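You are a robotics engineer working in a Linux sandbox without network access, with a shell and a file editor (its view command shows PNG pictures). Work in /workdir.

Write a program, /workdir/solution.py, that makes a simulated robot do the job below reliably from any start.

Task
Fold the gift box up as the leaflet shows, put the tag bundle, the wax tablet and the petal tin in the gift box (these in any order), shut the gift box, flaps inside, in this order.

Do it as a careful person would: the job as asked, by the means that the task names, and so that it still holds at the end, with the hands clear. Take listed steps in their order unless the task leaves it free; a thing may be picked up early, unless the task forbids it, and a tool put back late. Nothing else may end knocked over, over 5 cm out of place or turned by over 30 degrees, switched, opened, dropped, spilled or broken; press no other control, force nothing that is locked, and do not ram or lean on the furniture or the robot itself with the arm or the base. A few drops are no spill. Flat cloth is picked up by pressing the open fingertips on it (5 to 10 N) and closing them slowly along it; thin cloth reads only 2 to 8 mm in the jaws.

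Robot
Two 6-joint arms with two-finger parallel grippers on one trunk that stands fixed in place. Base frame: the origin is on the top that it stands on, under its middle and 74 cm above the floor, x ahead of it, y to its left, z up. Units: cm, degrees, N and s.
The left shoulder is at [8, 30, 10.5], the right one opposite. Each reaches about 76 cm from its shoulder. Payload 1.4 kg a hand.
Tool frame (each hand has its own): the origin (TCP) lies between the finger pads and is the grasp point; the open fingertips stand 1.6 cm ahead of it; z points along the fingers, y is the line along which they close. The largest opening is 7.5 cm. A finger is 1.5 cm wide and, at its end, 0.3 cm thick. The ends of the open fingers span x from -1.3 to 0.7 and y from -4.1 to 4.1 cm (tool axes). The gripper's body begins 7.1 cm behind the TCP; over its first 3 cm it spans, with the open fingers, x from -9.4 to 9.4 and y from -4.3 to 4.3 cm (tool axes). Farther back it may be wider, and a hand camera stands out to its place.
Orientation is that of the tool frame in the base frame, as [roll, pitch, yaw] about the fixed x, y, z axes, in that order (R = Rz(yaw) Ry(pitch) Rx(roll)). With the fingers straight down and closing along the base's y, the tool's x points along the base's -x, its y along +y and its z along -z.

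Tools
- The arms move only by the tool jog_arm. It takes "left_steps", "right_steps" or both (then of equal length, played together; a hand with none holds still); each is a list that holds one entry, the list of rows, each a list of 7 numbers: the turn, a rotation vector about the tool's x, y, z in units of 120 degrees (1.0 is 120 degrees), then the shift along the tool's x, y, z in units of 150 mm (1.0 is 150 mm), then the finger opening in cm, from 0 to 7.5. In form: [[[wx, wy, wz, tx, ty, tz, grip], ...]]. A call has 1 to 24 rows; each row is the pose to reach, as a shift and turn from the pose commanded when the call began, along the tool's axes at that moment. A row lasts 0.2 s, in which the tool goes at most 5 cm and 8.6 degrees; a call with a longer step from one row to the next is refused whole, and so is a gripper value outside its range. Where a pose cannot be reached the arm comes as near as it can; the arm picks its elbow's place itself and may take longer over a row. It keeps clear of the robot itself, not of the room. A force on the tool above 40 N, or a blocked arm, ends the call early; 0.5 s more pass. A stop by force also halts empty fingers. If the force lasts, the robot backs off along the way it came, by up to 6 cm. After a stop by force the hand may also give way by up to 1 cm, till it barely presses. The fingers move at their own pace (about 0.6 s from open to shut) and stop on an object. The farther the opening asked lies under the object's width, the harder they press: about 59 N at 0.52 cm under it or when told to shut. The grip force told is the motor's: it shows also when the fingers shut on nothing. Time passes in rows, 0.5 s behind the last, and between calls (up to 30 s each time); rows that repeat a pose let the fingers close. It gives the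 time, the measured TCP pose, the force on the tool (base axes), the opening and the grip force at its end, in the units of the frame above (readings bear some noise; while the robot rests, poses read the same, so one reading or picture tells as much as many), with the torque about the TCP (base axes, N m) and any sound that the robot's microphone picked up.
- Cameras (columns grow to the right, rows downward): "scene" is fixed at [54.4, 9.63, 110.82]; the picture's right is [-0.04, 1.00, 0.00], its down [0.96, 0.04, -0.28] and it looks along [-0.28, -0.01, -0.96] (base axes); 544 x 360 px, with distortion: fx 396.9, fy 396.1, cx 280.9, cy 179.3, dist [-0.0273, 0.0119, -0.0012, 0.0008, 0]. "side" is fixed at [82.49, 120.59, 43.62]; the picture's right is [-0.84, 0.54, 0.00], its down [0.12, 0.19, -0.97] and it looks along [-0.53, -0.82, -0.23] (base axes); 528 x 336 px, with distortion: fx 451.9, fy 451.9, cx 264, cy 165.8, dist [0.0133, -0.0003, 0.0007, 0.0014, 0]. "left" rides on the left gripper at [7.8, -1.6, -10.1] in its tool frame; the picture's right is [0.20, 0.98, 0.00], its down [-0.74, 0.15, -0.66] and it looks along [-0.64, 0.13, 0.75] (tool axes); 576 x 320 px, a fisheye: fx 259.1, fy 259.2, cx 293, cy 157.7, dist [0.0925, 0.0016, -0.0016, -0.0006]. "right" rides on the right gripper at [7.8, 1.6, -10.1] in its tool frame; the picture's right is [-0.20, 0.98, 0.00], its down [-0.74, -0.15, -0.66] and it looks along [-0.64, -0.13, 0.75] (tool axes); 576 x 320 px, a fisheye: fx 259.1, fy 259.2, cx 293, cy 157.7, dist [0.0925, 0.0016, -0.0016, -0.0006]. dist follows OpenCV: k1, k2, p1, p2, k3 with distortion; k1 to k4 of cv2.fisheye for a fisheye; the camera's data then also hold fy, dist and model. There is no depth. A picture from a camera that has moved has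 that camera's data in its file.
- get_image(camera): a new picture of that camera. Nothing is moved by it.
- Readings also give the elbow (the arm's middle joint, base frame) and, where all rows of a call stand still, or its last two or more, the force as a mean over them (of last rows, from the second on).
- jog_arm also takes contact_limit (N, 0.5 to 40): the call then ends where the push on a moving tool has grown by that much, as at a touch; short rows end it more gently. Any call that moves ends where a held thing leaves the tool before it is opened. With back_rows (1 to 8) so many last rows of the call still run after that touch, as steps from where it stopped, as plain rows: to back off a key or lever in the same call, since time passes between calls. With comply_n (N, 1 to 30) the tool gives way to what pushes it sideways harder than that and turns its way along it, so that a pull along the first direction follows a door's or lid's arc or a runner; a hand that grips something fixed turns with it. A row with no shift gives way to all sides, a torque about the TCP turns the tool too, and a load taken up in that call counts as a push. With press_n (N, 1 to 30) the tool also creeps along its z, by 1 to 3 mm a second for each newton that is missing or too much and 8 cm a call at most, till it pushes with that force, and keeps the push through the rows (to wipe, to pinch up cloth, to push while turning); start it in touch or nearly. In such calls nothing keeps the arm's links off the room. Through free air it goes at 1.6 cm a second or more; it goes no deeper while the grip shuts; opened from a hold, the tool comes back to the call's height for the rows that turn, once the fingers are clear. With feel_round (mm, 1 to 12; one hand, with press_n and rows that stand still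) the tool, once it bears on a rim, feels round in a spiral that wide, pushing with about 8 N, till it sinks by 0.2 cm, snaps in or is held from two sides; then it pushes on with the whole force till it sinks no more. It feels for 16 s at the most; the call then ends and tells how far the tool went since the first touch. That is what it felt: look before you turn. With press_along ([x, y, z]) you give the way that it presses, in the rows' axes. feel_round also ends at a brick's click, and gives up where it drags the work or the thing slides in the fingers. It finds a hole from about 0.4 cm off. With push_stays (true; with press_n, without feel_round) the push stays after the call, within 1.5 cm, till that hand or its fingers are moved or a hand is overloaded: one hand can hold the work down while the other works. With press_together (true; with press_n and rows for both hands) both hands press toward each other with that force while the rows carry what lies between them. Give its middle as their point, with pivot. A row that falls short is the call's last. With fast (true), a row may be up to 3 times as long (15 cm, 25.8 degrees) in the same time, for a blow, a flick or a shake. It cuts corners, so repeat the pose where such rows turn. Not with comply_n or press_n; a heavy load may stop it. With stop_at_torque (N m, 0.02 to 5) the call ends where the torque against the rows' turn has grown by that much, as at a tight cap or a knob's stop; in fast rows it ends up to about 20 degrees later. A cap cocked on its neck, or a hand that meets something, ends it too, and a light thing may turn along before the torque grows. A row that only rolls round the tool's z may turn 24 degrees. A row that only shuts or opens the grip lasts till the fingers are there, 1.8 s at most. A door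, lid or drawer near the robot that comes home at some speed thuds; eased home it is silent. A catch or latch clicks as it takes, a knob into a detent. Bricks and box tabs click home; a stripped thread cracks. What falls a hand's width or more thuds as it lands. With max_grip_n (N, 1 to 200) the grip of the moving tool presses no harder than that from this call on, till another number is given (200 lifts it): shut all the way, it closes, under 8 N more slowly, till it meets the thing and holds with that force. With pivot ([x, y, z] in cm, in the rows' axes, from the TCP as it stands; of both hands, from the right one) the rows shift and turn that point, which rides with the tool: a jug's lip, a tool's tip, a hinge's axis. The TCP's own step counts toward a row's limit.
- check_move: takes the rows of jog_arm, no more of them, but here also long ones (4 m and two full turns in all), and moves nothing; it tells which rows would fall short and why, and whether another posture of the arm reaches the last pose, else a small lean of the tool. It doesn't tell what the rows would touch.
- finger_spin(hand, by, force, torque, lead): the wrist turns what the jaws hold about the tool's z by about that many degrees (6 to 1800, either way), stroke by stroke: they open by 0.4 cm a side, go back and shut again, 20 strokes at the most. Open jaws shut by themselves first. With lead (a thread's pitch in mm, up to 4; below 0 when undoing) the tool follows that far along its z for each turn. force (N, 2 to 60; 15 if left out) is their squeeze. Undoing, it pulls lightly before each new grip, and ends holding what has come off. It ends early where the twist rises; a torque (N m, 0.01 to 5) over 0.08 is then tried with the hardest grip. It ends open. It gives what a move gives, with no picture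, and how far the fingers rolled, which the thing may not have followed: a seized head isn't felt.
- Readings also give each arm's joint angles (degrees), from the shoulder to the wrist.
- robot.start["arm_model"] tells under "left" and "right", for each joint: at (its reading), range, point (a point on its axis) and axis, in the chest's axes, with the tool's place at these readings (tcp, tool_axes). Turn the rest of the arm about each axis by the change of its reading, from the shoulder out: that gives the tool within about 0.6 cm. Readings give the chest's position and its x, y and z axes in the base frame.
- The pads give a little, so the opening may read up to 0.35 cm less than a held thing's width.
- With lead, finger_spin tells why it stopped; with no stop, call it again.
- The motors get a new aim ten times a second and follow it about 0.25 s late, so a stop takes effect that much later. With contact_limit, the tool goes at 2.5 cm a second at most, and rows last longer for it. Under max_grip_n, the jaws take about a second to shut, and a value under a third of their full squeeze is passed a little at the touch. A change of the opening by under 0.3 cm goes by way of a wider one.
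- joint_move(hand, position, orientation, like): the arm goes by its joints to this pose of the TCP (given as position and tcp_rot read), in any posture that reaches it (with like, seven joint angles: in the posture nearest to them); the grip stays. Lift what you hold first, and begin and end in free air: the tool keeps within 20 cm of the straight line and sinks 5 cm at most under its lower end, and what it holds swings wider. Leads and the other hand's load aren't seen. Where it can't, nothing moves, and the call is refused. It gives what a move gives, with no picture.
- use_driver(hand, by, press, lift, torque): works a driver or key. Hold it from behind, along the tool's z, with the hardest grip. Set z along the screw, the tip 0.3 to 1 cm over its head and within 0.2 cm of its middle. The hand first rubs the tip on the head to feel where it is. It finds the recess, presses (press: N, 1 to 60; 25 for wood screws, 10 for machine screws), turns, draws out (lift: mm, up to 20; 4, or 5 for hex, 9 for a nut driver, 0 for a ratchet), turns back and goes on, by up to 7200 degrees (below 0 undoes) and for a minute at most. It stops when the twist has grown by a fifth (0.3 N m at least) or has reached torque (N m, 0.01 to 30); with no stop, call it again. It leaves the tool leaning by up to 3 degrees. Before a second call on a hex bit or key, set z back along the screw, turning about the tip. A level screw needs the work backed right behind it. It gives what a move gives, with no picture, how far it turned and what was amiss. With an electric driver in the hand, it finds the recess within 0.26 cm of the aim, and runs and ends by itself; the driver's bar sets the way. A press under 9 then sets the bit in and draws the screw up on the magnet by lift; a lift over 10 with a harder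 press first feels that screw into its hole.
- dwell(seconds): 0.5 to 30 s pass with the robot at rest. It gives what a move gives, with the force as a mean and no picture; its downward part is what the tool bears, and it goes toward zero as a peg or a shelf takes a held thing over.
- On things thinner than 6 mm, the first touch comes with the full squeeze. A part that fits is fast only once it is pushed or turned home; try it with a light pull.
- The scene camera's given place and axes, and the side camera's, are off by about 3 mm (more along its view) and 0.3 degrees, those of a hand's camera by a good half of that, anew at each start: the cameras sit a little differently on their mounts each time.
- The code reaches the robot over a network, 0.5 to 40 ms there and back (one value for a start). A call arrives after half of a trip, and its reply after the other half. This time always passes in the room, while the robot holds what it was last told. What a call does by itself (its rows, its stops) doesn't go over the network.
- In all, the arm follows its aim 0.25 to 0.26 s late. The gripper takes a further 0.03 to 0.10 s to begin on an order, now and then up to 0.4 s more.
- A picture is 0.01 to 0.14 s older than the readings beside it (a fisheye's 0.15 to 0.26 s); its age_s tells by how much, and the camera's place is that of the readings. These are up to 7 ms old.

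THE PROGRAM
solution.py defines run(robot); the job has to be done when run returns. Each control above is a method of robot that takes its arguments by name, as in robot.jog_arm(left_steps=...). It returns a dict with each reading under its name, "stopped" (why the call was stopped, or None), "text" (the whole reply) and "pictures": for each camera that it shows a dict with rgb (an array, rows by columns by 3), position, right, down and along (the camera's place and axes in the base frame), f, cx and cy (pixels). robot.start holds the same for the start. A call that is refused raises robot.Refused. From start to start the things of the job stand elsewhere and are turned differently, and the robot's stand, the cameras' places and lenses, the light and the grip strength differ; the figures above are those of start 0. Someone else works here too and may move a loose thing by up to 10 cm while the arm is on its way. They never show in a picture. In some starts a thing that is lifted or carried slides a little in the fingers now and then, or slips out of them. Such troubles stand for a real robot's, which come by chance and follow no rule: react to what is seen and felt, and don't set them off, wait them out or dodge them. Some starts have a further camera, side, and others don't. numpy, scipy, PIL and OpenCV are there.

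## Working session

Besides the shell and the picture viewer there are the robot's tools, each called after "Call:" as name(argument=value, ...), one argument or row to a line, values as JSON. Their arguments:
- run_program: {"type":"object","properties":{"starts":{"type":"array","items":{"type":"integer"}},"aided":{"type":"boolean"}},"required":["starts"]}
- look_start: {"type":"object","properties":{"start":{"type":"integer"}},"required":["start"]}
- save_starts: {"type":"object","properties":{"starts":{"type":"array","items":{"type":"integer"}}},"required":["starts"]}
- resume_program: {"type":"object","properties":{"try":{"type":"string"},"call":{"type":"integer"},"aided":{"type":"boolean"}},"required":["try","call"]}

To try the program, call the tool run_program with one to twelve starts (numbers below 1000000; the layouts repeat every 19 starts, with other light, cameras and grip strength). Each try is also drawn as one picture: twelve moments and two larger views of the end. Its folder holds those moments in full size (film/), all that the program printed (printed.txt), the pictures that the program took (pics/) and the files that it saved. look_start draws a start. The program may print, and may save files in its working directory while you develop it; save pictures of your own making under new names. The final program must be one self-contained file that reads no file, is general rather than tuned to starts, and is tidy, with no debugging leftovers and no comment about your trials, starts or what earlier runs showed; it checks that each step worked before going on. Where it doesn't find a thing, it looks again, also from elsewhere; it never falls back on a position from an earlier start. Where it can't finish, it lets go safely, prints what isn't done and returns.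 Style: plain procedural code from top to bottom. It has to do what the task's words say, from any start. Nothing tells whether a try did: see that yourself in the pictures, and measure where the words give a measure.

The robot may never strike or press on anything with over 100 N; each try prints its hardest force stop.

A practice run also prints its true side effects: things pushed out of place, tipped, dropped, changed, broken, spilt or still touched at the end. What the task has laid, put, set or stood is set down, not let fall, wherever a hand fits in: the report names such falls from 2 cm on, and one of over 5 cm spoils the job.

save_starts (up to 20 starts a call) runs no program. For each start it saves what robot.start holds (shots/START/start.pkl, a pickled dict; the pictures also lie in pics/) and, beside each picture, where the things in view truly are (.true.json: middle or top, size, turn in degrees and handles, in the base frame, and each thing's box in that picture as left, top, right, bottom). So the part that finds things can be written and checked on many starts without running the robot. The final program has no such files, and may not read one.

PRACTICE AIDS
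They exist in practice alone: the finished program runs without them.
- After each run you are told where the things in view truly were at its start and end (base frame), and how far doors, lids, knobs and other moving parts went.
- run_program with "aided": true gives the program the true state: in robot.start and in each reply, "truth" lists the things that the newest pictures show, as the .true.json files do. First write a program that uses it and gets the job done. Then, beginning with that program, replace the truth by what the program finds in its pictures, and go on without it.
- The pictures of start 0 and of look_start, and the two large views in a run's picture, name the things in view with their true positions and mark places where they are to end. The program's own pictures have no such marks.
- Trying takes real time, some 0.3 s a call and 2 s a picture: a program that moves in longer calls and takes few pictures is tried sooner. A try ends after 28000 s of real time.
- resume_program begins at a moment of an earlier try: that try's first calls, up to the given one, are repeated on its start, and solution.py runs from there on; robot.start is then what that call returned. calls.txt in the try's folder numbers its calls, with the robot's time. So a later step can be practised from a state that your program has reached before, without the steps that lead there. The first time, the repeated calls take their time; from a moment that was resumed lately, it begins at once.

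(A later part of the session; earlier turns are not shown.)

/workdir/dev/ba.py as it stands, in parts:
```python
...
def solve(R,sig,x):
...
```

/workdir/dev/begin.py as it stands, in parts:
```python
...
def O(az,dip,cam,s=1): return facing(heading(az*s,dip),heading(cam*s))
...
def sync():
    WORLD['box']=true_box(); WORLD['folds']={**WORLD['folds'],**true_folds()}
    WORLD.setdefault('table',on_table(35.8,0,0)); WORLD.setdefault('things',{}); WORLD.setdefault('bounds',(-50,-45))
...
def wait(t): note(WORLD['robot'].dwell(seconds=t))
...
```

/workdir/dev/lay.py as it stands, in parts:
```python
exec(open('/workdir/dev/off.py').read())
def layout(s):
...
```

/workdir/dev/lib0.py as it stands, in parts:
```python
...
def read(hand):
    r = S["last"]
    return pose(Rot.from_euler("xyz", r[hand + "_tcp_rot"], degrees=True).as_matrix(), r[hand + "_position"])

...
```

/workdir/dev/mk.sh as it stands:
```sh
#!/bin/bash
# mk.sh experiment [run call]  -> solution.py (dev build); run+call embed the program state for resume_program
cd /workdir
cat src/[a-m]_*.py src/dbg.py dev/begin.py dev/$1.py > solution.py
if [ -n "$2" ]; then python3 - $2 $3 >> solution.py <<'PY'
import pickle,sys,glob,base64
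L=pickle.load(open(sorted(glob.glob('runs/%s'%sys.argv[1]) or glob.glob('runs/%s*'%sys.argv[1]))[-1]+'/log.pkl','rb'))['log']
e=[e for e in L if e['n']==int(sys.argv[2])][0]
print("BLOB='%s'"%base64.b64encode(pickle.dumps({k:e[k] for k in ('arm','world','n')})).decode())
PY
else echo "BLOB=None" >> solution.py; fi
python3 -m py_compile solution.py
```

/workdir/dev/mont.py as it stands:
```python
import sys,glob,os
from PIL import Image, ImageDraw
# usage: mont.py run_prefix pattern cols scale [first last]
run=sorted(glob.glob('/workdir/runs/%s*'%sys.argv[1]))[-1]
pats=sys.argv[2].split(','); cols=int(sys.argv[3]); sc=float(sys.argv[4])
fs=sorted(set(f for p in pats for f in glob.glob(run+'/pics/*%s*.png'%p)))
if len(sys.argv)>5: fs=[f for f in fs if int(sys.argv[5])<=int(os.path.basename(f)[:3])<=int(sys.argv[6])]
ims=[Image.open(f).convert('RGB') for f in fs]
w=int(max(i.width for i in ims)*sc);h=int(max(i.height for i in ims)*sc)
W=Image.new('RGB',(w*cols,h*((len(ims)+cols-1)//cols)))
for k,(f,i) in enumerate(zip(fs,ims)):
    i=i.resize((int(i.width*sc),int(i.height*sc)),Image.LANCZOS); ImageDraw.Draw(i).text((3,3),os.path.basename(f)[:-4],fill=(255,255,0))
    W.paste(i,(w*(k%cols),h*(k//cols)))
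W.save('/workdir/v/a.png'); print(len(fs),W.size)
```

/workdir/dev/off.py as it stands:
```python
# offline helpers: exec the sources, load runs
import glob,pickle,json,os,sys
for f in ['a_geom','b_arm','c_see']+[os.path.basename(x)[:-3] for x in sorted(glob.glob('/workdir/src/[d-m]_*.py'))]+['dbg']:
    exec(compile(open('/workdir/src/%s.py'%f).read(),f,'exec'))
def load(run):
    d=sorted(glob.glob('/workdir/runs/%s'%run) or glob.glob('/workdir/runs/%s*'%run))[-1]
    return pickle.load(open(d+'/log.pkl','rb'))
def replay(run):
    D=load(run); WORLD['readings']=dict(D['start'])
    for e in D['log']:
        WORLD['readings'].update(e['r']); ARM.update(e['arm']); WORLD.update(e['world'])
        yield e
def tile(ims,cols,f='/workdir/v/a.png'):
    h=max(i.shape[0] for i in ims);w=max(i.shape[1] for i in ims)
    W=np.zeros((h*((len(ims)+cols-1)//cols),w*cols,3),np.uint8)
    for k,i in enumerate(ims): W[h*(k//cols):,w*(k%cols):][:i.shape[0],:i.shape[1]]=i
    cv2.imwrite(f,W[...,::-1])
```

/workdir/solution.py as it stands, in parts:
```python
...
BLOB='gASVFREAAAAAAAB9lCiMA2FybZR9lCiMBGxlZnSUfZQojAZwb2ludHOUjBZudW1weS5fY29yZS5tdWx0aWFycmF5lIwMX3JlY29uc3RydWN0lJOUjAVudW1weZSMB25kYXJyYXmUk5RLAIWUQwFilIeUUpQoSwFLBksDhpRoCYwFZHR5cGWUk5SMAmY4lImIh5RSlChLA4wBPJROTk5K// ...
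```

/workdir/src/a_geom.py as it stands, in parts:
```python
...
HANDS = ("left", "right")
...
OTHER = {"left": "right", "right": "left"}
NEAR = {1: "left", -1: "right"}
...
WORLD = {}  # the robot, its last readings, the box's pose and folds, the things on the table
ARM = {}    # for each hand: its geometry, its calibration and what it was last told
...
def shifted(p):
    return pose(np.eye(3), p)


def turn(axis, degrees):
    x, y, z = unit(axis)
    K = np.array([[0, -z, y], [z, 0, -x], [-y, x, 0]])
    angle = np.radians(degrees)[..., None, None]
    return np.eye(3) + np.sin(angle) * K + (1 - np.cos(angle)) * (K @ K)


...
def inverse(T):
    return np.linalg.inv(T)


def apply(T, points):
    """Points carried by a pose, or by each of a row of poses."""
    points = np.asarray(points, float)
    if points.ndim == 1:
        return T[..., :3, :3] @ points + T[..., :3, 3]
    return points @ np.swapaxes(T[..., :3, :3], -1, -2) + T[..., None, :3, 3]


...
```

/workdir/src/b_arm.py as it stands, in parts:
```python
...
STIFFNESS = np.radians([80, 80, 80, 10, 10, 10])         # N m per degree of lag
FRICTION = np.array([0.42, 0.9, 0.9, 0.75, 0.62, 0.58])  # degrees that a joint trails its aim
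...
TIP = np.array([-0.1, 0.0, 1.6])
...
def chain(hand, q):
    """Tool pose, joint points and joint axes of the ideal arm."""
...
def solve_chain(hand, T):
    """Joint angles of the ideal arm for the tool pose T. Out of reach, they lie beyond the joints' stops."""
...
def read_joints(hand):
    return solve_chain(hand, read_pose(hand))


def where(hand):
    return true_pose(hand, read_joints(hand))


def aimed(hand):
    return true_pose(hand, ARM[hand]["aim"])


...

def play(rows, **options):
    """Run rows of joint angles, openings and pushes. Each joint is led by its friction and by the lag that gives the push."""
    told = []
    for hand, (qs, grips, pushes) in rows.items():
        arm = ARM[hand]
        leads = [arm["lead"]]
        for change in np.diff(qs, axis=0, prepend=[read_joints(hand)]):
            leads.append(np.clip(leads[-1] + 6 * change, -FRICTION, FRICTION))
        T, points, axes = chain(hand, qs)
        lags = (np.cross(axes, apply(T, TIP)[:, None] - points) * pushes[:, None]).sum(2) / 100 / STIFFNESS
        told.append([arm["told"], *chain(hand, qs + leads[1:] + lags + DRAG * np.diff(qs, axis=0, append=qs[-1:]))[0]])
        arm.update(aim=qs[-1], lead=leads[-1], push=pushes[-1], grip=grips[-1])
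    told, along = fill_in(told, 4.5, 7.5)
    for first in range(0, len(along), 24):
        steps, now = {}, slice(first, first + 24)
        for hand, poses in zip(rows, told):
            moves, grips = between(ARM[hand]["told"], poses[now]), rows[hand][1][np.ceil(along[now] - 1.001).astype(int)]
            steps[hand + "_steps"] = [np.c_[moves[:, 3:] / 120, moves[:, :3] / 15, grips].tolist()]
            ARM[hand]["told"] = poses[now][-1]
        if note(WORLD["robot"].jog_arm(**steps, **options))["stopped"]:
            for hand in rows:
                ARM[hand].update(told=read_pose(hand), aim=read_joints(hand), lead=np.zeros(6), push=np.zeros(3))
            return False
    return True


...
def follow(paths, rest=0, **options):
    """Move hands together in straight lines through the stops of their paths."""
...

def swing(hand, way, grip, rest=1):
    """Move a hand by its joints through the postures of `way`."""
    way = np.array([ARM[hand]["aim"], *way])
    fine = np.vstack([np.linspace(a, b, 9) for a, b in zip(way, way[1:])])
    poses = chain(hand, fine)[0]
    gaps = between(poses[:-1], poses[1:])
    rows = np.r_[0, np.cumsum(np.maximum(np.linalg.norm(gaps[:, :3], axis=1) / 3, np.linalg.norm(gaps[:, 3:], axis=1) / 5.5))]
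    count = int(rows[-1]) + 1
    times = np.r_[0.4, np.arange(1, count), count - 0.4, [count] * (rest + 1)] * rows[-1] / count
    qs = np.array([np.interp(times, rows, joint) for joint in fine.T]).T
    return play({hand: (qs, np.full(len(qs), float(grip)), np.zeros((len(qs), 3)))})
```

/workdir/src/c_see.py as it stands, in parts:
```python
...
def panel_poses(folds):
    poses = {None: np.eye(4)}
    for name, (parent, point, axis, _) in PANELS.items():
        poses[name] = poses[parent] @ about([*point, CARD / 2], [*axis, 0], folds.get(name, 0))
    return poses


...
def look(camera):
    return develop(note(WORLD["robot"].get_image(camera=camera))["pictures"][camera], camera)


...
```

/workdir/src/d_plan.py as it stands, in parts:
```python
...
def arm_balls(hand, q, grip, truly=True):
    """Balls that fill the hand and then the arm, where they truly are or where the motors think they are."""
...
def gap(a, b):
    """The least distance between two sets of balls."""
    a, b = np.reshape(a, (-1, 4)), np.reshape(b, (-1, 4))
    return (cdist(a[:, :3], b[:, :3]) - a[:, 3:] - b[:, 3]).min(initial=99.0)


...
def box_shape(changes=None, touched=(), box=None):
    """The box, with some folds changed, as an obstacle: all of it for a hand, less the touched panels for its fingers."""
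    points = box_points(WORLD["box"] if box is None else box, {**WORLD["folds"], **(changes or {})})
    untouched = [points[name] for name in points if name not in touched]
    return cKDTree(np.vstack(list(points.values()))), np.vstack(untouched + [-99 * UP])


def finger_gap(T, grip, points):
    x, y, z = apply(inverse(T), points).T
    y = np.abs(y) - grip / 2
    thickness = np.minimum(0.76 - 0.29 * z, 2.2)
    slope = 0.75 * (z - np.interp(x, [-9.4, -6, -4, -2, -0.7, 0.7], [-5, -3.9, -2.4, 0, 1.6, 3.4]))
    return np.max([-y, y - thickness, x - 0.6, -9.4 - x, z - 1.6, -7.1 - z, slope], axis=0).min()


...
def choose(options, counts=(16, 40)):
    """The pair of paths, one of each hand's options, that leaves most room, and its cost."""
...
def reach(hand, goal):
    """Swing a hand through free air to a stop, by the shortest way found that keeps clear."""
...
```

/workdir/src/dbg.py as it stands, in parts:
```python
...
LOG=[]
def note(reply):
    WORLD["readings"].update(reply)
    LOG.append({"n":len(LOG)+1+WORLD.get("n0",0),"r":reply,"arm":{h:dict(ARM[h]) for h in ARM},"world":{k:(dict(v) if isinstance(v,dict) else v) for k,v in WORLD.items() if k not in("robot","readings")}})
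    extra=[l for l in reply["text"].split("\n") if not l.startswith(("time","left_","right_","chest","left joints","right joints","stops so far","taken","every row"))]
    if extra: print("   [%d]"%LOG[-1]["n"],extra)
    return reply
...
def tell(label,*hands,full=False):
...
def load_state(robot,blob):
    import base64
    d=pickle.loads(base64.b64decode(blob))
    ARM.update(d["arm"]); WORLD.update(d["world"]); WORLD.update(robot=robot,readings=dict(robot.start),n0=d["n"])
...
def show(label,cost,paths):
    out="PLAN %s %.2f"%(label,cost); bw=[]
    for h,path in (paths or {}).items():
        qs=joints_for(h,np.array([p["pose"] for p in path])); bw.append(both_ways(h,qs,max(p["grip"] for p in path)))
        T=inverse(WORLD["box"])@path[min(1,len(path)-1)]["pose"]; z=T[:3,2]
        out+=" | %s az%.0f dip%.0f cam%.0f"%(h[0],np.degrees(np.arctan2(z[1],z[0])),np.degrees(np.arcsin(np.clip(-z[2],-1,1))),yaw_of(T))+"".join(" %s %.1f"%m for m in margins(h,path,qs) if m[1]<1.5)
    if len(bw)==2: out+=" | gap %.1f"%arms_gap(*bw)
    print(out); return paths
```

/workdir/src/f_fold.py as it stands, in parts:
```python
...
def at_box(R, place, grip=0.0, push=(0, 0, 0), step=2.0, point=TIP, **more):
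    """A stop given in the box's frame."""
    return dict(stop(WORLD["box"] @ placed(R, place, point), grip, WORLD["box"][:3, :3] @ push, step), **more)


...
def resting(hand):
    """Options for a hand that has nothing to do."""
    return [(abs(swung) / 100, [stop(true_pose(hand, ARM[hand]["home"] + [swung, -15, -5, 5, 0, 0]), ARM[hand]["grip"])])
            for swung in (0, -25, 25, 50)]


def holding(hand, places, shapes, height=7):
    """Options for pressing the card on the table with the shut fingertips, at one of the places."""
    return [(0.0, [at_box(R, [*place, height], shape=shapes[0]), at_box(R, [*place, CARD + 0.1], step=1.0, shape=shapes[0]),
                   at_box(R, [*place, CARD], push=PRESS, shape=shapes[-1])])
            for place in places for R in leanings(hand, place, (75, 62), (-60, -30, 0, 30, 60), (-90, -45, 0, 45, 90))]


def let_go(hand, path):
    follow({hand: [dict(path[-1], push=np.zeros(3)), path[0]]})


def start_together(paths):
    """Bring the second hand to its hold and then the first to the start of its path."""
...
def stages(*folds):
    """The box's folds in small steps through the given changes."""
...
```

View /workdir/v/a.png

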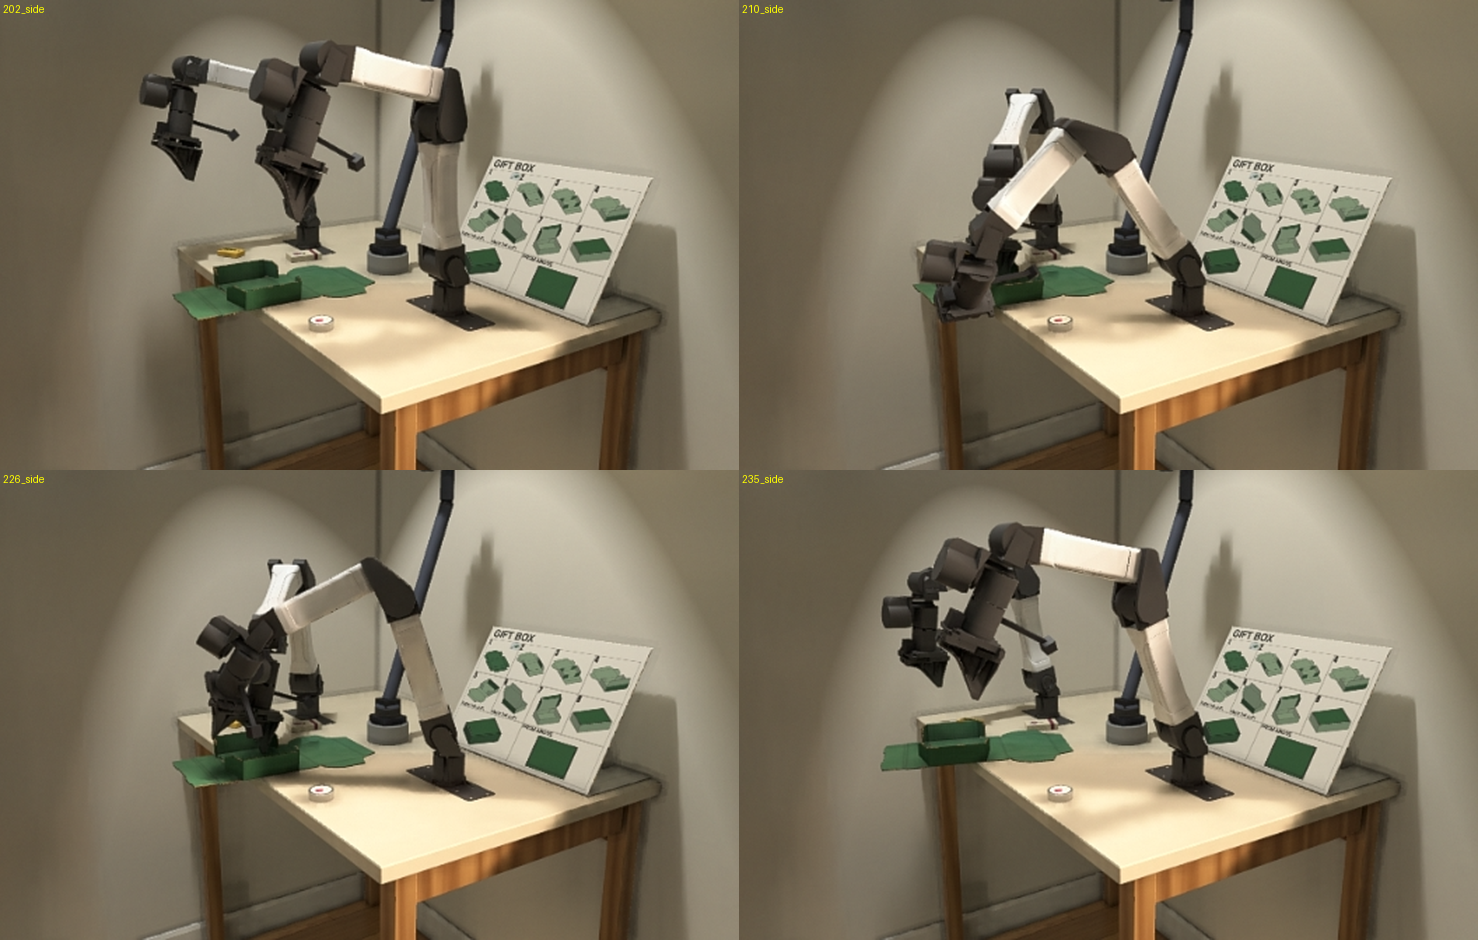

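```bash
cd /workdir && python3 - <<'E'
s=open('src/b_arm.py').read()
s=s.replace('''def swing(hand, way''','''def insist(hand, path, most):
    """Follow a path stop by stop, adding up to `most` N to the push where the fingertips stay behind."""
    extra = np.zeros(3)
    for point in path:
        follow({hand: [dict(point, push=point["push"] + extra)]})
        arms = levers(hand, ARM[hand]["aim"])
        softness = arms.T @ (arms / STIFFNESS[:, None]) * np.radians(0.01) + 0.08 * np.eye(3)
        extra += np.linalg.solve(softness, apply(aimed(hand), TIP) - apply(where(hand), TIP))
        extra *= most / max(most, np.linalg.norm(extra))
        tell("  i %s" % extra.round(0), hand)  # DEV


def swing(hand, way''')
s=s.replace('''        T, points, axes = chain(hand, qs)
        lags = (np.cross(axes, apply(T, TIP)[:, None] - points) * pushes[:, None]).sum(2) / 100 / STIFFNESS
''','''        lags = (levers(hand, qs) * pushes[:, None]).sum(2) / 100 / STIFFNESS
''')
s=s.replace('''def play(rows''','''def levers(hand, q):
    """How far the fingertips go for a radian of each joint."""
    T, points, axes = chain(hand, q)
    return np.cross(axes, apply(T, TIP)[..., None, :] - points)


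def play(rows''')
open('src/b_arm.py','w').write(s)
s=open('src/dbg.py').read()
s=s.replace("    print(out); return paths","    print(out); assert cost<10; return paths")
s=s.replace('''    if extra: print("   [%d]"%LOG[-1]["n"],extra)''','''    if extra: print("   [%d]"%LOG[-1]["n"],"; ".join(extra).replace("out of reach, approached as far as the arm can","short")[:200])''')
open('src/dbg.py','w').write(s)
E
cat > dev/e12.py <<'E'
def main(robot):
    load_state(robot,BLOB); sync()
    s=1; h=NEAR[s]; o=OTHER[h]
    hold=holding(o,[(u,-4*s) for u in (0,1)],[box_shape(touched=['floor'])])
    opts=[]
    for az in (-90,-75):
      for dip in (30,40):
        R=O(az,dip,180,s); P=np.array([0,0,-1.6])
        def A(a,v=8.75,f=0,step=.8,off=None):
            T=panel_poses({'front':a})['front']
            return at_box(R,apply(T,[13.3,v*s,-(off or np.interp(a,[0,45,90],[1.7,1.4,.6]))]),point=P,step=step,push=f*T[:3,2])
        opts.append((0,[at_box(R,[13.3,13.5*s,7],point=P),A(-5,13.5,step=2),A(-5),A(0),A(15,f=1),A(30,f=2),A(45,f=2),A(60,f=2),A(75,f=2),A(90,f=2),A(100,f=2),A(60),A(30),A(30,13.5),at_box(R,[13,13.5*s,9],point=P)]))
    paths=show('front',*choose({h:opts,o:hold}))
    start_together(paths); p=paths[h]
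    follow({h:p[1:4]}); insist(h,p[4:11],5); look('side'); wait(5); follow({h:p[11:]}); let_go(o,paths[o]); tell('off',full=True); sync()
    if WORLD['folds']['front']<20: WORLD['folds'].update(front=48,top=11,inner=11)
    F=stages({},{'front':90,'top':15,'inner':15},{'top':90,'inner':90})
    shapes=[box_shape(f,['inner','top']) for f in F]
    opts=[]
    for lean in (0,12,24,36):
      for back in (0,8):
       for v in (1,3):
        path=[]
        for f,shape in zip(F,shapes):
            a=f['front']+f['top']+f['inner']
            R=turn([0,-1,0],np.interp(a,[100,250],[back,27]))@O(-90,90-lean,90,s)
            path.append(at_box(R,apply(panel_poses(f)['inner'],[14,v*s,-.25]),step=.6,shape=shape,push=np.interp(a,[90,180,270],[0,1.5,3])*panel_poses(f)['inner'][:3,2]))
        sh=lambda p,d: dict(p,pose=shifted(WORLD['box'][:3,:3]@d)@p['pose'],push=np.zeros(3))
        opts.append((lean/100+back/20+v/10,[sh(path[0],[2.5,0,3]),sh(path[0],[2.5,0,0]),sh(path[0],[1,0,0])]+path[1:]+[sh(path[-1],[-2,0,0]),sh(path[-1],[-2,0,7])]))
    hold=holding(o,[(u,v*s) for u in (-3,-1) for v in (-4,-6)],[box_shape(touched=['floor'])])
    paths=show('roll',*choose({h:opts,o:hold},(16,200))); p=paths[h]
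    start_together(paths); follow({h:p[1:3]}); insist(h,p[3:-2]+p[-3:-2]*2,10); look('left'); look('side')
    follow({h:p[-2:]}); let_go(o,paths[o]); tell('off',full=True)
    for h in HANDS: reach(h,resting(h)[0][1][0])
    look('scene'); look('side')
E
dev/mk.sh e12 018 162 && python3 dev/dry.py 018 162
```

```text
PLAN front 0.15 | l az-75 dip40 cam-171 | r az14 dip62 cam-166 | gap 8.7
PLAN roll 1.86 | l az-90 dip54 cam90 joints 1.3 fingers 1.5 | r az43 dip75 cam177 | gap 2.8
```

Call:
resume_program(
  try="018_start0",
  call=162,
  aided=true,
)

```text
start 0: the program ran to its end; ended at 533 s after 41 calls; force stops 0; side effects: none; picture: runs/021_start0/film.png
truly, at the start (base frame, cm): gift box middle [18.3, 0.5, 0.2], turned 89.0 degrees; tag bundle middle [12.6, -19.4, 0.8], turned -97.0 degrees; gift box inside top [18.2, 0.5, 0.3], turned 89.0 degrees; wax tablet middle [27.2, -32.1, 0.8], turned 33.0 degrees; petal tin middle [31.2, 24.4, 0.9], turned -63.0 degrees; gift box right front ear middle [27.2, 11.7, 0.2], turned to -0.0 degrees (shut 90.0, open 0.0); gift box left front ear middle [26.8, -10.9, 0.2], turned to -0.0 degrees (shut 90.0, open 0.0); gift box right side middle [18.5, 11.8, 0.2], turned to 0.0 degrees (shut 90.0, open 0.0); gift box left side middle [18.1, -10.8, 0.2], turned to 0.0 degrees (shut 90.0, open 0.0); gift box inner wall middle [31.7, 0.3, 0.2], turned to 0.0 degrees (shut 90.0, open 0.0); gift box wall top middle [29.2, 0.3, 0.2], turned to -0.0 degrees (shut 90.0, open 0.0); gift box front wall middle [26.8, 0.4, 0.2], turned to -0.0 degrees (shut 90.0, open 0.0); gift box right back ear middle [10.2, 12.0, 0.2], turned to 0.0 degrees (shut 90.0, open 0.0); gift box left back ear middle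 [9.8, -10.6, 0.2], turned to 0.0 degrees (shut 90.0, open 0.0); gift box back wall middle [9.9, 0.7, 0.2], turned to -0.0 degrees (shut 90.0, open 0.0); gift box right lid wing middle [1.9, 11.1, 0.2], turned to 0.0 degrees (shut 90.0, open 0.0)
truly, at the end (base frame, cm): gift box middle [28.9, -2.0, 0.2], turned 113.0 degrees; tag bundle middle [12.3, -22.2, 0.8], turned -116.0 degrees; gift box inside top [28.8, -2.0, 0.3], turned 113.0 degrees; wax tablet middle [27.2, -32.1, 0.8], turned 33.0 degrees; petal tin middle [31.2, 24.4, 0.9], turned -63.0 degrees; gift box left side middle [32.7, -10.8, 2.3], turned to 77.0 degrees (shut 90.0, open 0.0); gift box right front ear middle [32.2, 7.3, 3.0], turned to 75.5 degrees (shut 90.0, open 0.0); gift box left back ear middle [25.8, -11.2, 2.8], turned to 76.7 degrees (shut 90.0, open 0.0); gift box left front ear middle [37.4, -5.9, 2.9], turned to 82.9 degrees (shut 90.0, open 0.0); gift box inner wall middle [36.9, 1.4, 6.4], turned to 14.3 degrees (shut 90.0, open 0.0); gift box right side middle [25.1, 7.0, 2.2], turned to 73.8 degrees (shut 90.0, open 0.0); gift box left lid wing middle [17.7, -17.9, 0.2], turned to 0.1 degrees (shut 90.0, open 0.0); gift box wall top middle [37.1, 1.5, 3.9], turned to 31.1 degrees (shut 90.0, open 0.0); gift box front wall middle [35.9, 1.0, 1.9], turned to 52.9 degrees (shut 90.0, open 0.0); gift box right back ear middle [20.0, 2.4, 2.9], turned to 76.4 degrees (shut 90.0, open 0.0); gift box back wall middle [21.2, -5.3, 0.2], turned to 0.0 degrees (shut 90.0, open 0.0)
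truly, parts that move: gift box right front ear turns from 90 (shut) to 0 (open) degrees: -0 at the start, -0 to 104.3 on the way, 75.5 at the end; gift box left front ear turns from 90 (shut) to 0 (open) degrees: -0 at the start, -0 to 108.5 on the way, 82.9 at the end; gift box right side turns from 90 (shut) to 0 (open) degrees: 0 at the start, 0 to 82.3 on the way, 73.8 at the end; gift box left side turns from 90 (shut) to 0 (open) degrees: 0 at the start, 0 to 82.1 on the way, 77 at the end; gift box inner wall turns from 90 (shut) to 0 (open) degrees: 0 at the start, 0 to 30.2 on the way, 14.3 at the end; gift box wall top turns from 90 (shut) to 0 (open) degrees: -0 at the start, -0.1 to 62.2 on the way, 31.1 at the end; gift box front wall turns from 90 (shut) to 0 (open) degrees: -0 at the start, -1.3 to 93.9 on the way, 52.9 at the end; gift box right back ear turns from 90 (shut) to 0 (open) degrees: 0 at the start, 0 to 76.4 on the way, 76.4 at the end
0 4 -3)
[172]   i [ 0. -3.  2.]: box(0.3 -0.2 -1.8) FE+=91 FE-=91 FW=91 WT=4 IW=3 | l tip(7.5 6.9 5.5) d(0.3 0.0 0.3) F(9 3 -1)
[173]   i [-1. -2.  2.]: box(0.3 -0.2 -1.9) FE+=104 FE-=108 FW=94 WT=8 IW=6 | l tip(6.9 6.6 5.7) d(0.9 -0.2 0.5) F(11 3 -1)
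[177] off: box(0.2 -0.2 -1.9) FE+=76 FE-=83 BE+=76 BE-=77 S+=74 S-=77 FW=52 WT=1 IW=2
PLAN roll 1.96 | l az-79 dip53 cam84 fingers 1.5 | r az44 dip75 cam178 | gap 2.8
[182]   i [-1. -0.  0.]: FE+=83 FW=70 | l tip(10.4 3.1 7.1) d(0.6 0.1 -0.0) F(10 -1 2)
[183]   i [-1. -0.  1.]: FE+=86 FE-=87 FW=80 WT=3 | l tip(8.7 3.0 7.6) d(0.4 0.1 -0.1) F(8 -2 2)
[184]   i [-3.  0.  2.]: FE+=88 FE-=88 FW=85 IW=3 | l tip(7.6 3.1 7.7) d(0.9 0.1 -0.2) F(12 -2 0)
[185]   i [-5. -1.  2.]: box(-0.6 0.2 3.2) | l tip(7.5 3.0 7.8) d(1.8 0.5 0.1) F(12 -0 0)
[186]   i [-7. -3.  1.]: box(-1.2 0.1 6.3) WT=4 | l tip(7.5 3.0 7.9) d(1.8 0.7 0.6) F(14 0 2)
[187]   i [-8. -5. -2.]: box(-1.4 0.0 6.7) FW=84 IW=4 | l tip(7.4 3.1 7.8) d(2.2 0.7 1.3) F(15 5 5)
[188]   i [-6. -6. -5.]: box(-1.4 -0.0 7.0) WT=6 | l tip(7.4 3.0 7.8) d(2.6 0.6 2.2) F(15 9 10)
[189]   i [-4. -6. -7.]: box(-1.4 -0.1 6.9) FE+=86 FE-=87 FW=80 WT=9 IW=8 | l tip(7.6 2.9 7.8) d(2.9 0.3 3.2) F(10 10 14)
   [190] stopped in row 2 (left hand): the arm was blocked (hand on something outside); the commanded pose is now the measured one
[190]   i [-4. -6. -7.]: box(-1.5 -0.2 6.7) FE-=84 FW=72 WT=52 IW=30 | l tip(6.5 0.7 5.7) d(0.0 0.0 0.0) F(-1 0 -1)
[191]   i [-3. -4. -9.]: box(-1.5 -0.2 6.7) FE+=83 WT=51 IW=28 | l tip(6.6 0.8 5.2) d(1.2 -1.8 2.5) F(1 1 11)
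   [192] stopped in row 2 (left hand): the arm was blocked (hand on something outside); the commanded pose is now the measured one
[192]   i [-3. -4. -9.]: box(-1.5 -0.2 6.7) FE+=81 FE-=83 FW=64 WT=53 IW=26 | l tip(8.0 0.4 4.9) d(0.0 0.0 0.0) F(-1 1 -1)
[193]   i [-3. -2. -9.]: box(-1.5 -0.2 6.7) FE+=78 FW=59 WT=58 IW=27 | l tip(8.6 0.6 4.2) d(1.6 -1.8 2.5) F(-1 2 10)
   [194] stopped in row 1 (left hand): the arm was blocked (hand on something outside); the commanded pose is now the measured one
[194]   i [-3. -2. -9.]: box(-1.5 -0.2 6.9) FE+=77 FW=55 WT=62 | l tip(9.0 0.5 4.3) d(0.0 0.0 0.0) F(-2 1 0)
   [195] stopped in row 7 (left hand): the arm was blocked (hand on something outside); the commanded pose is now the measured one
[195]   i [-3. -2. -9.]: box(-1.5 -0.1 7.0) FE+=79 FW=61 WT=59 | l tip(9.0 0.5 4.2) d(0.0 0.0 0.0) F(-1 1 0)
[199] off: box(-4.7 -1.5 25.7) FE+=76 FE-=83 BE+=76 BE-=77 S+=74 S-=77 FW=53 WT=31 IW=14
```

```bash
cd /workdir && head -8 runs/021_start0/printed.txt | cut -c1-250; ls runs/021_start0/pics | tr '\n' ' '; python3 dev/mont.py 021 side,left,scene 3 1
```

```text
PLAN front 0.15 | l az-75 dip40 cam-171 | r az14 dip62 cam-166 | gap 8.7
[167]   i [0. 1. 2.]: FE+=70 FE-=78 BE+=76 BE-=77 S+=82 S-=82 FW=8 | l tip(13.7 6.6 -3.0) d(-0.5 0.2 -1.2) F(-2 2 -6)
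[168]   i [1. 0. 4.]: FW=26 WT=3 IW=1 | l tip(13.3 6.7 -0.7) d(-0.6 0.3 -1.0) F(-2 2 -7)
[169]   i [ 1. -0.  3.]: box(0.3 -0.2 -1.9) FE+=73 S+=79 FW=39 IW=2 | l tip(12.8 7.3 2.0) d(0.1 0.2 -0.0) F(10 2 -4)
[170]   i [ 1. -1.  3.]: box(0.3 -0.2 -1.9) FE+=78 FE-=81 S+=75 S-=80 FW=57 | l tip(11.2 7.3 3.6) d(0.1 0.3 -0.0) F(10 2 -4)
[171]   i [ 1. -2.  3.]: box(0.3 -0.2 -1.9) FE+=84 FE-=85 S-=79 FW=74 | l tip(9.5 7.4 4.7) d(0.2 0.5 -0.0) F(10 4 -3)
[172]   i [ 0. -3.  2.]: box(0.3 -0.2 -1.8) FE+=91 FE-=91 FW=91 WT=4 IW=3 | l tip(7.5 6.9 5.5) d(0.3 0.0 0.3) F(9 3 -1)
[173]   i [-1. -2.  2.]: box(0.3 -0.2 -1.9) FE+=104 FE-=108 FW=94 WT=8 IW=6 | l tip(6.9 6.6 5.7) d(0.9 -0.2 0.5) F(11 3 -1)
202_side.json 202_side.png 214_side.json 214_side.png 238_left.json 238_left.png 239_side.json 239_side.png 245_scene.json 245_scene.png 246_side.json 246_side.png 6 (1728, 720)
```

View /workdir/v/a.png

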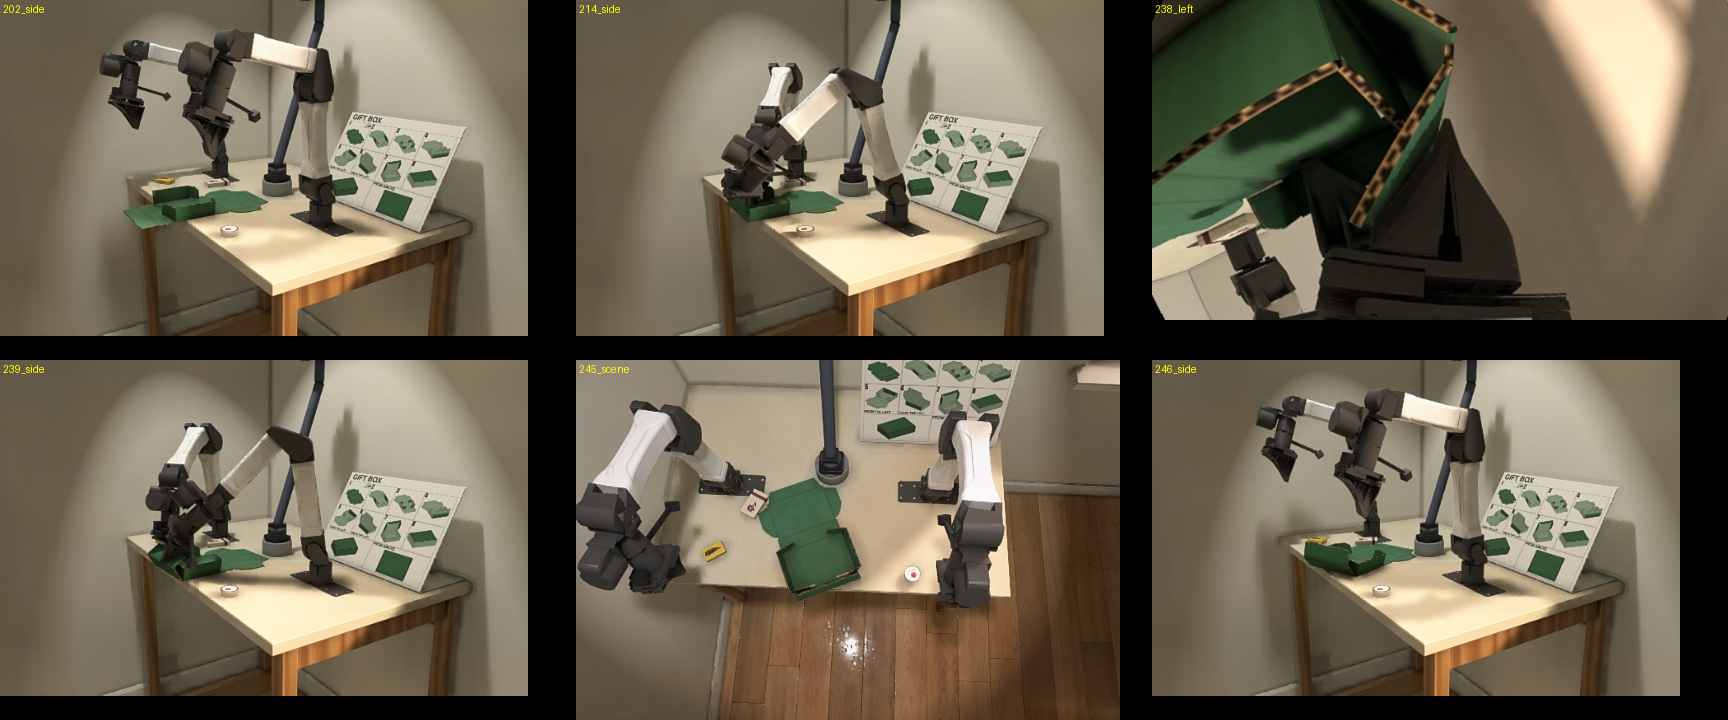

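```bash
cd /workdir && cat > /tmp/t1.py <<'E'
exec(open('/workdir/dev/off.py').read())
for e in replay('021'):
    if e['n'] in list(range(167,174))+list(range(181,191)):
        out=str(e['n'])
        bw=[]
        for h in HANDS:
            q=read_joints(h); lag=solve_chain(h,ARM[h]['told'])-q
            bw.append(arm_balls(h,q,0))
            if h=='left':
                L=levers(h,q)/100; tau=(lag-ARM[h]['lead'])*STIFFNESS; W=1/(FRICTION*STIFFNESS)
                out+=' lag%s F%s'%(lag.round(1),np.linalg.lstsq(L*W[:,None],tau*W,rcond=None)[0].round(1))
            else: out+=' hold%s'%apply(inverse(WORLD['box'])@where(h),TIP).round(1)
        print(out,'gap %.1f'%gap(*bw))
E
python3 /tmp/t1.py
```

```text
167 lag[ 0.1 -2.3 -1.8  1.  -1.1  0.6] F[-0.3  0.6  2. ] hold[-0.9 -4.6 -0.4] gap 12.3
168 lag[ 0.5 -2.9 -1.9 -0.1 -3.5  1.4] F[ 0.1 -0.   4.3] hold[-0.8 -4.6 -0.4] gap 11.5
169 lag[ 0.7 -2.7  0.6 -0.2 -3.7  1.7] F[-0.1 -0.9  4.1] hold[-0.7 -4.7 -0.4] gap 11.2
170 lag[ 1.2 -2.3  0.2  0.7 -2.8  1.7] F[-0.9 -1.7  3. ] hold[-0.7 -4.7 -0.4] gap 11.2
171 lag[ 1.6 -2.   0.5 -0.8 -3.   2. ] F[-1.  -3.3  2. ] hold[-0.7 -4.7 -0.4] gap 11.2
172 lag[ 1.5 -1.4  0.4  0.3 -2.8  1.4] F[-2.  -2.8  1.4] hold[-0.7 -4.7 -0.4] gap 9.4
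173 lag[ 1.5 -1.4  1.   2.3 -2.4  1. ] F[-3.5 -1.6  0.6] hold[-0.7 -4.7 -0.4] gap 8.8
181 lag[ 0.4 -1.1  0.8 -0.2 -0.1  0.7] F[-0.7  0.1  1.1] hold[-1.8 -6.7 -0.3] gap 6.0
182 lag[ 0.6 -0.7  0.3  0.9  0.1  1. ] F[-1.3  0.4  0.6] hold[-1.8 -6.7 -0.3] gap 5.2
183 lag[ 0.7 -1.1  0.9  1.  -0.4  0.8] F[-1.5  0.1  0.8] hold[-1.8 -6.7 -0.3] gap 4.4
184 lag[ 1.2 -1.6  1.1  2.6 -1.1  1.5] F[-3.1  0.4  1.4] hold[-1.8 -6.7 -0.3] gap 3.9
185 lag[ 2.  -1.7  1.5  4.7 -3.5  2.6] F[-5.8 -0.4  1.9] hold[-2.  -6.6 -0.3] gap 3.8
186 lag[ 2.8 -1.   2.   5.9 -6.2  3.2] F[-7.6 -2.7 -0.1] hold[-2.3 -6.8 -0.3] gap 3.9
187 lag[ 4.   0.2  2.6  7.5 -8.4  3.9] F[-8.7 -5.6 -4.3] hold[-2.3 -6.9 -0.3] gap 4.1
188 lag[  4.9   1.9   3.5   8.6 -10.8   4.5] F[ -8.5  -9.2 -10. ] hold[-2.4 -7.  -0.3] gap 4.2
189 lag[ 4.6  3.4  4.1  7.8 -9.6  3.3] F[ -4.5 -11.1 -15.3] hold[-2.4 -7.  -0.3] gap 4.2
190 lag[ 1.8  3.7  3.   9.7 -4.8  1.5] F[-6.1 -2.  -7. ] hold[-2.2 -6.7  0.2] gap 3.7
```

```bash
cd /workdir && python3 - <<'E'
s=open('src/d_plan.py').read()
s=s.replace('''def finger_gap(''','''def swept(folds, touched=()):
    """The shape that the box sweeps on its way through folds."""
    shapes = [box_shape(each, touched) for each in folds]
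    return cKDTree(np.unique(np.vstack([tree.data for tree, _ in shapes]), axis=0)), np.unique(np.vstack([rest for _, rest in shapes]), axis=0)


def finger_gap(''')
open('src/d_plan.py','w').write(s)
s=open('src/f_fold.py').read()
s=s.replace("(75, 62), (-60, -30, 0, 30, 60), (-90, -45, 0, 45, 90))","(75, 62, 50), (-60, -30, 0, 30, 60), (-110, -80, -45, 0, 45, 80, 110))")
open('src/f_fold.py','w').write(s)
E
cat > dev/e13.py <<'E'
def main(robot):
    load_state(robot,BLOB); sync()
    F=stages({},{'front':90,'top':8,'inner':5},{'top':60,'inner':25},{'top':90,'inner':90})
    shapes=[box_shape(f,['inner','top','front',('front ear',1),('front ear',-1)]) for f in F]
    plans=[]
    for s in (1,-1):
      h=NEAR[s]; o=OTHER[h]; opts=[]
      for lean in (0,12,24,36):
       for v in (0,2):
        R=O(-90,90-lean,90,s); path=[]
        for f,shape in zip(F,shapes):
            a=f['top']+f['inner']; T=panel_poses(f)['inner']; at=apply(T,[14.1,v*s,-np.interp(a,[0,90],[.3,0])])
            g=min(5,np.interp(a,[85,125,180],[8,6.7,6.3])-at[0])
            path.append(at_box(R,at,g,step=.6,shape=shape,point=TIP-R[0]*g/2,push=np.interp(a,[0,20,120,180],[1,4,4,0])*T[:3,2]*[a<90,1,1]))
        sh=lambda p,d,**k: dict(p,pose=shifted(WORLD['box'][:3,:3]@d)@p['pose'],push=np.zeros(3),**k)
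        opts.append((lean/100+v/10,[sh(path[0],[2.5,0,3]),sh(path[0],[2.5,0,0]),sh(path[0],[1,0,0])]+path[1:]+[sh(path[-1],[0,0,0],grip=3),sh(path[-1],[0,0,7],grip=3)]))
      hold=holding(o,[(u,v*s) for u in (-3,-1) for v in (-2,-5)],[box_shape(touched=['floor']),swept(F,['floor'])])
      plans.append(choose({h:opts,o:hold},(16,200)))
    paths=show('roll',*min(plans,key=lambda p:p[0])); h,o=paths; p=paths[h]
    start_together(paths); follow({h:p[1:3]}); insist(h,p[3:9],8); look(h); insist(h,p[9:-2],5); look(h)
    e=dict(p[-3],grip=0); follow({h:[e]},rest=3); tell('pinch',h,full=True); look(h)
    for d in (.4,-.4,0):
        follow({h:[sh(e,[d,0,0])]},rest=1); tell('wiggle',h)
    follow({h:p[-2:-1]},rest=2); tell('open',h); look(h)
    follow({h:p[-1:]}); let_go(o,paths[o]); tell('off',full=True); sync()
    for h in HANDS: reach(h,resting(h)[0][1][0])
    look('scene'); look('side')
E
dev/mk.sh e13 021 177 && time python3 dev/dry.py 021 177
```

```text
PLAN roll 1.12 | r az90 dip54 cam-90 | l az-16 dip50 cam81 | gap 3.3
real	0m3.083s
user	0m3.230s
sys	0m0.040s
```

Call:
resume_program(
  try="021_start0",
  call=177,
  aided=true,
)

```text
start 0: the program crashed; ended at 500 s after 5 calls; force stops 0; side effects: gift box is still touched; picture: runs/022_start0/film.png
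truly, at the start (base frame, cm): gift box middle [18.3, 0.5, 0.2], turned 89.0 degrees; tag bundle middle [12.6, -19.4, 0.8], turned -97.0 degrees; gift box inside top [18.2, 0.5, 0.3], turned 89.0 degrees; wax tablet middle [27.2, -32.1, 0.8], turned 33.0 degrees; petal tin middle [31.2, 24.4, 0.9], turned -63.0 degrees; gift box right front ear middle [27.2, 11.7, 0.2], turned to -0.0 degrees (shut 90.0, open 0.0); gift box left front ear middle [26.8, -10.9, 0.2], turned to -0.0 degrees (shut 90.0, open 0.0); gift box right side middle [18.5, 11.8, 0.2], turned to 0.0 degrees (shut 90.0, open 0.0); gift box left side middle [18.1, -10.8, 0.2], turned to 0.0 degrees (shut 90.0, open 0.0); gift box inner wall middle [31.7, 0.3, 0.2], turned to 0.0 degrees (shut 90.0, open 0.0); gift box wall top middle [29.2, 0.3, 0.2], turned to -0.0 degrees (shut 90.0, open 0.0); gift box front wall middle [26.8, 0.4, 0.2], turned to -0.0 degrees (shut 90.0, open 0.0); gift box right back ear middle [10.2, 12.0, 0.2], turned to 0.0 degrees (shut 90.0, open 0.0); gift box left back ear middle [9.8, -10.6, 0.2], turned to 0.0 degrees (shut 90.0, open 0.0); gift box back wall middle [9.9, 0.7, 0.2], turned to -0.0 degrees (shut 90.0, open 0.0); gift box right lid wing middle [1.9, 11.1, 0.2], turned to 0.0 degrees (shut 90.0, open 0.0)
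truly, at the end (base frame, cm): gift box middle [33.8, -0.6, 0.1], turned 88.0 degrees; tag bundle middle [12.6, -19.4, 0.8], turned -97.0 degrees; gift box inside top [33.6, -0.6, 0.3], turned 88.0 degrees; wax tablet middle [27.2, -32.1, 0.8], turned 33.0 degrees; petal tin middle [31.2, 24.4, 0.9], turned -63.0 degrees; gift box back wall middle [25.3, -0.2, 0.2], turned to 0.2 degrees (shut 90.0, open 0.0); gift box right back ear middle [27.6, 7.1, 2.8], turned to 76.4 degrees (shut 90.0, open 0.0); gift box right side middle [34.2, 9.1, 2.2], turned to 74.5 degrees (shut 90.0, open 0.0); gift box left back ear middle [27.0, -7.6, 2.8], turned to 76.7 degrees (shut 90.0, open 0.0); gift box right front ear middle [40.6, 6.3, 2.9], turned to 75.8 degrees (shut 90.0, open 0.0); gift box lid middle [17.4, 0.1, 0.2], turned to -0.2 degrees (shut 90.0, open 0.0); gift box front wall middle [41.3, -0.9, 1.9], turned to 52.5 degrees (shut 90.0, open 0.0); gift box left side middle [33.3, -10.2, 2.3], turned to 77.1 degrees (shut 90.0, open 0.0); gift box wall top middle [42.8, -1.0, 3.8], turned to 1.4 degrees (shut 90.0, open 0.0); gift box right lid wing middle [17.6, 10.4, 0.2], turned to 0.3 degrees (shut 90.0, open 0.0); gift box left front ear middle [39.7, -7.9, 2.8], turned to 83.1 degrees (shut 90.0, open 0.0)
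truly, parts that move: gift box right front ear turns from 90 (shut) to 0 (open) degrees: -0 at the start, -0 to 104.3 on the way, 75.8 at the end; gift box left front ear turns from 90 (shut) to 0 (open) degrees: -0 at the start, -0 to 108.5 on the way, 83.1 at the end; gift box right side turns from 90 (shut) to 0 (open) degrees: 0 at the start, 0 to 82.3 on the way, 74.5 at the end; gift box left side turns from 90 (shut) to 0 (open) degrees: 0 at the start, 0 to 82.1 on the way, 77.1 at the end; gift box inner wall turns from 90 (shut) to 0 (open) degrees: 0 at the start, 0 to 5.6 on the way, 1.5 at the end; gift box wall top turns from 90 (shut) to 0 (open) degrees: -0 at the start, -0.1 to 8 on the way, 1.4 at the end; gift box front wall turns from 90 (shut) to 0 (open) degrees: -0 at the start, -1.3 to 93.9 on the way, 52.5 at the end; gift box right back ear turns from 90 (shut) to 0 (open) degrees: 0 at the start, 0 to 76.4 on the way, 76.4 at the end
PLAN roll 1.12 | r az90 dip54 cam-90 | l az-16 dip50 cam81 | gap 3.3
Traceback (most recent call last):
  File "solution.py", line 887, in run
    try: main(robot)
         ~~~~^^^^^^^
  File "solution.py", line 925, in main
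    start_together(paths); follow({h:p[1:3]}); insist(h,p[3:9],8); look(h); insist(h,p[9:-2],5); look(h)
    ~~~~~~~~~~~~~~^^^^^^^
  File "solution.py", line 773, in start_together
    reach(worker, paths[worker][0])
    ~~~~~^^^^^^^^^^^^^^^^^^^^^^^^^^
  File "solution.py", line 725, in reach
    return swing(hand, best[1], goal["grip"])
  File "solution.py", line 311, in swing
    return play({hand: (qs, np.full(len(qs), float(grip)), np.zeros((len(qs), 3)))})
  File "solution.py", line 257, in play
    if note(WORLD["robot"].jog_arm(**steps, **options))["stopped"]:
            ~~~~~~~~~~~~~~~~~~~~~~^^^^^^^^^^^^^^^^^^^^
Refused: -3.260920649230842 is not a number from 0 to 7.5
```

```bash
cd /workdir && sed -i 's/g=min(5,np.interp(a,\[85,125,180\],\[8,6.7,6.3\])-at\[0\])/g=5 if a<85 else min(5,np.interp(a,[85,125,180],[8,6.7,6.3])-at[0])/' dev/e13.py && dev/mk.sh e13 021 177 && python3 dev/dry.py 021 177
```

```text
PLAN roll 1.17 | r az90 dip54 cam-90 | l az-16 dip50 cam81 | gap 3.3
```

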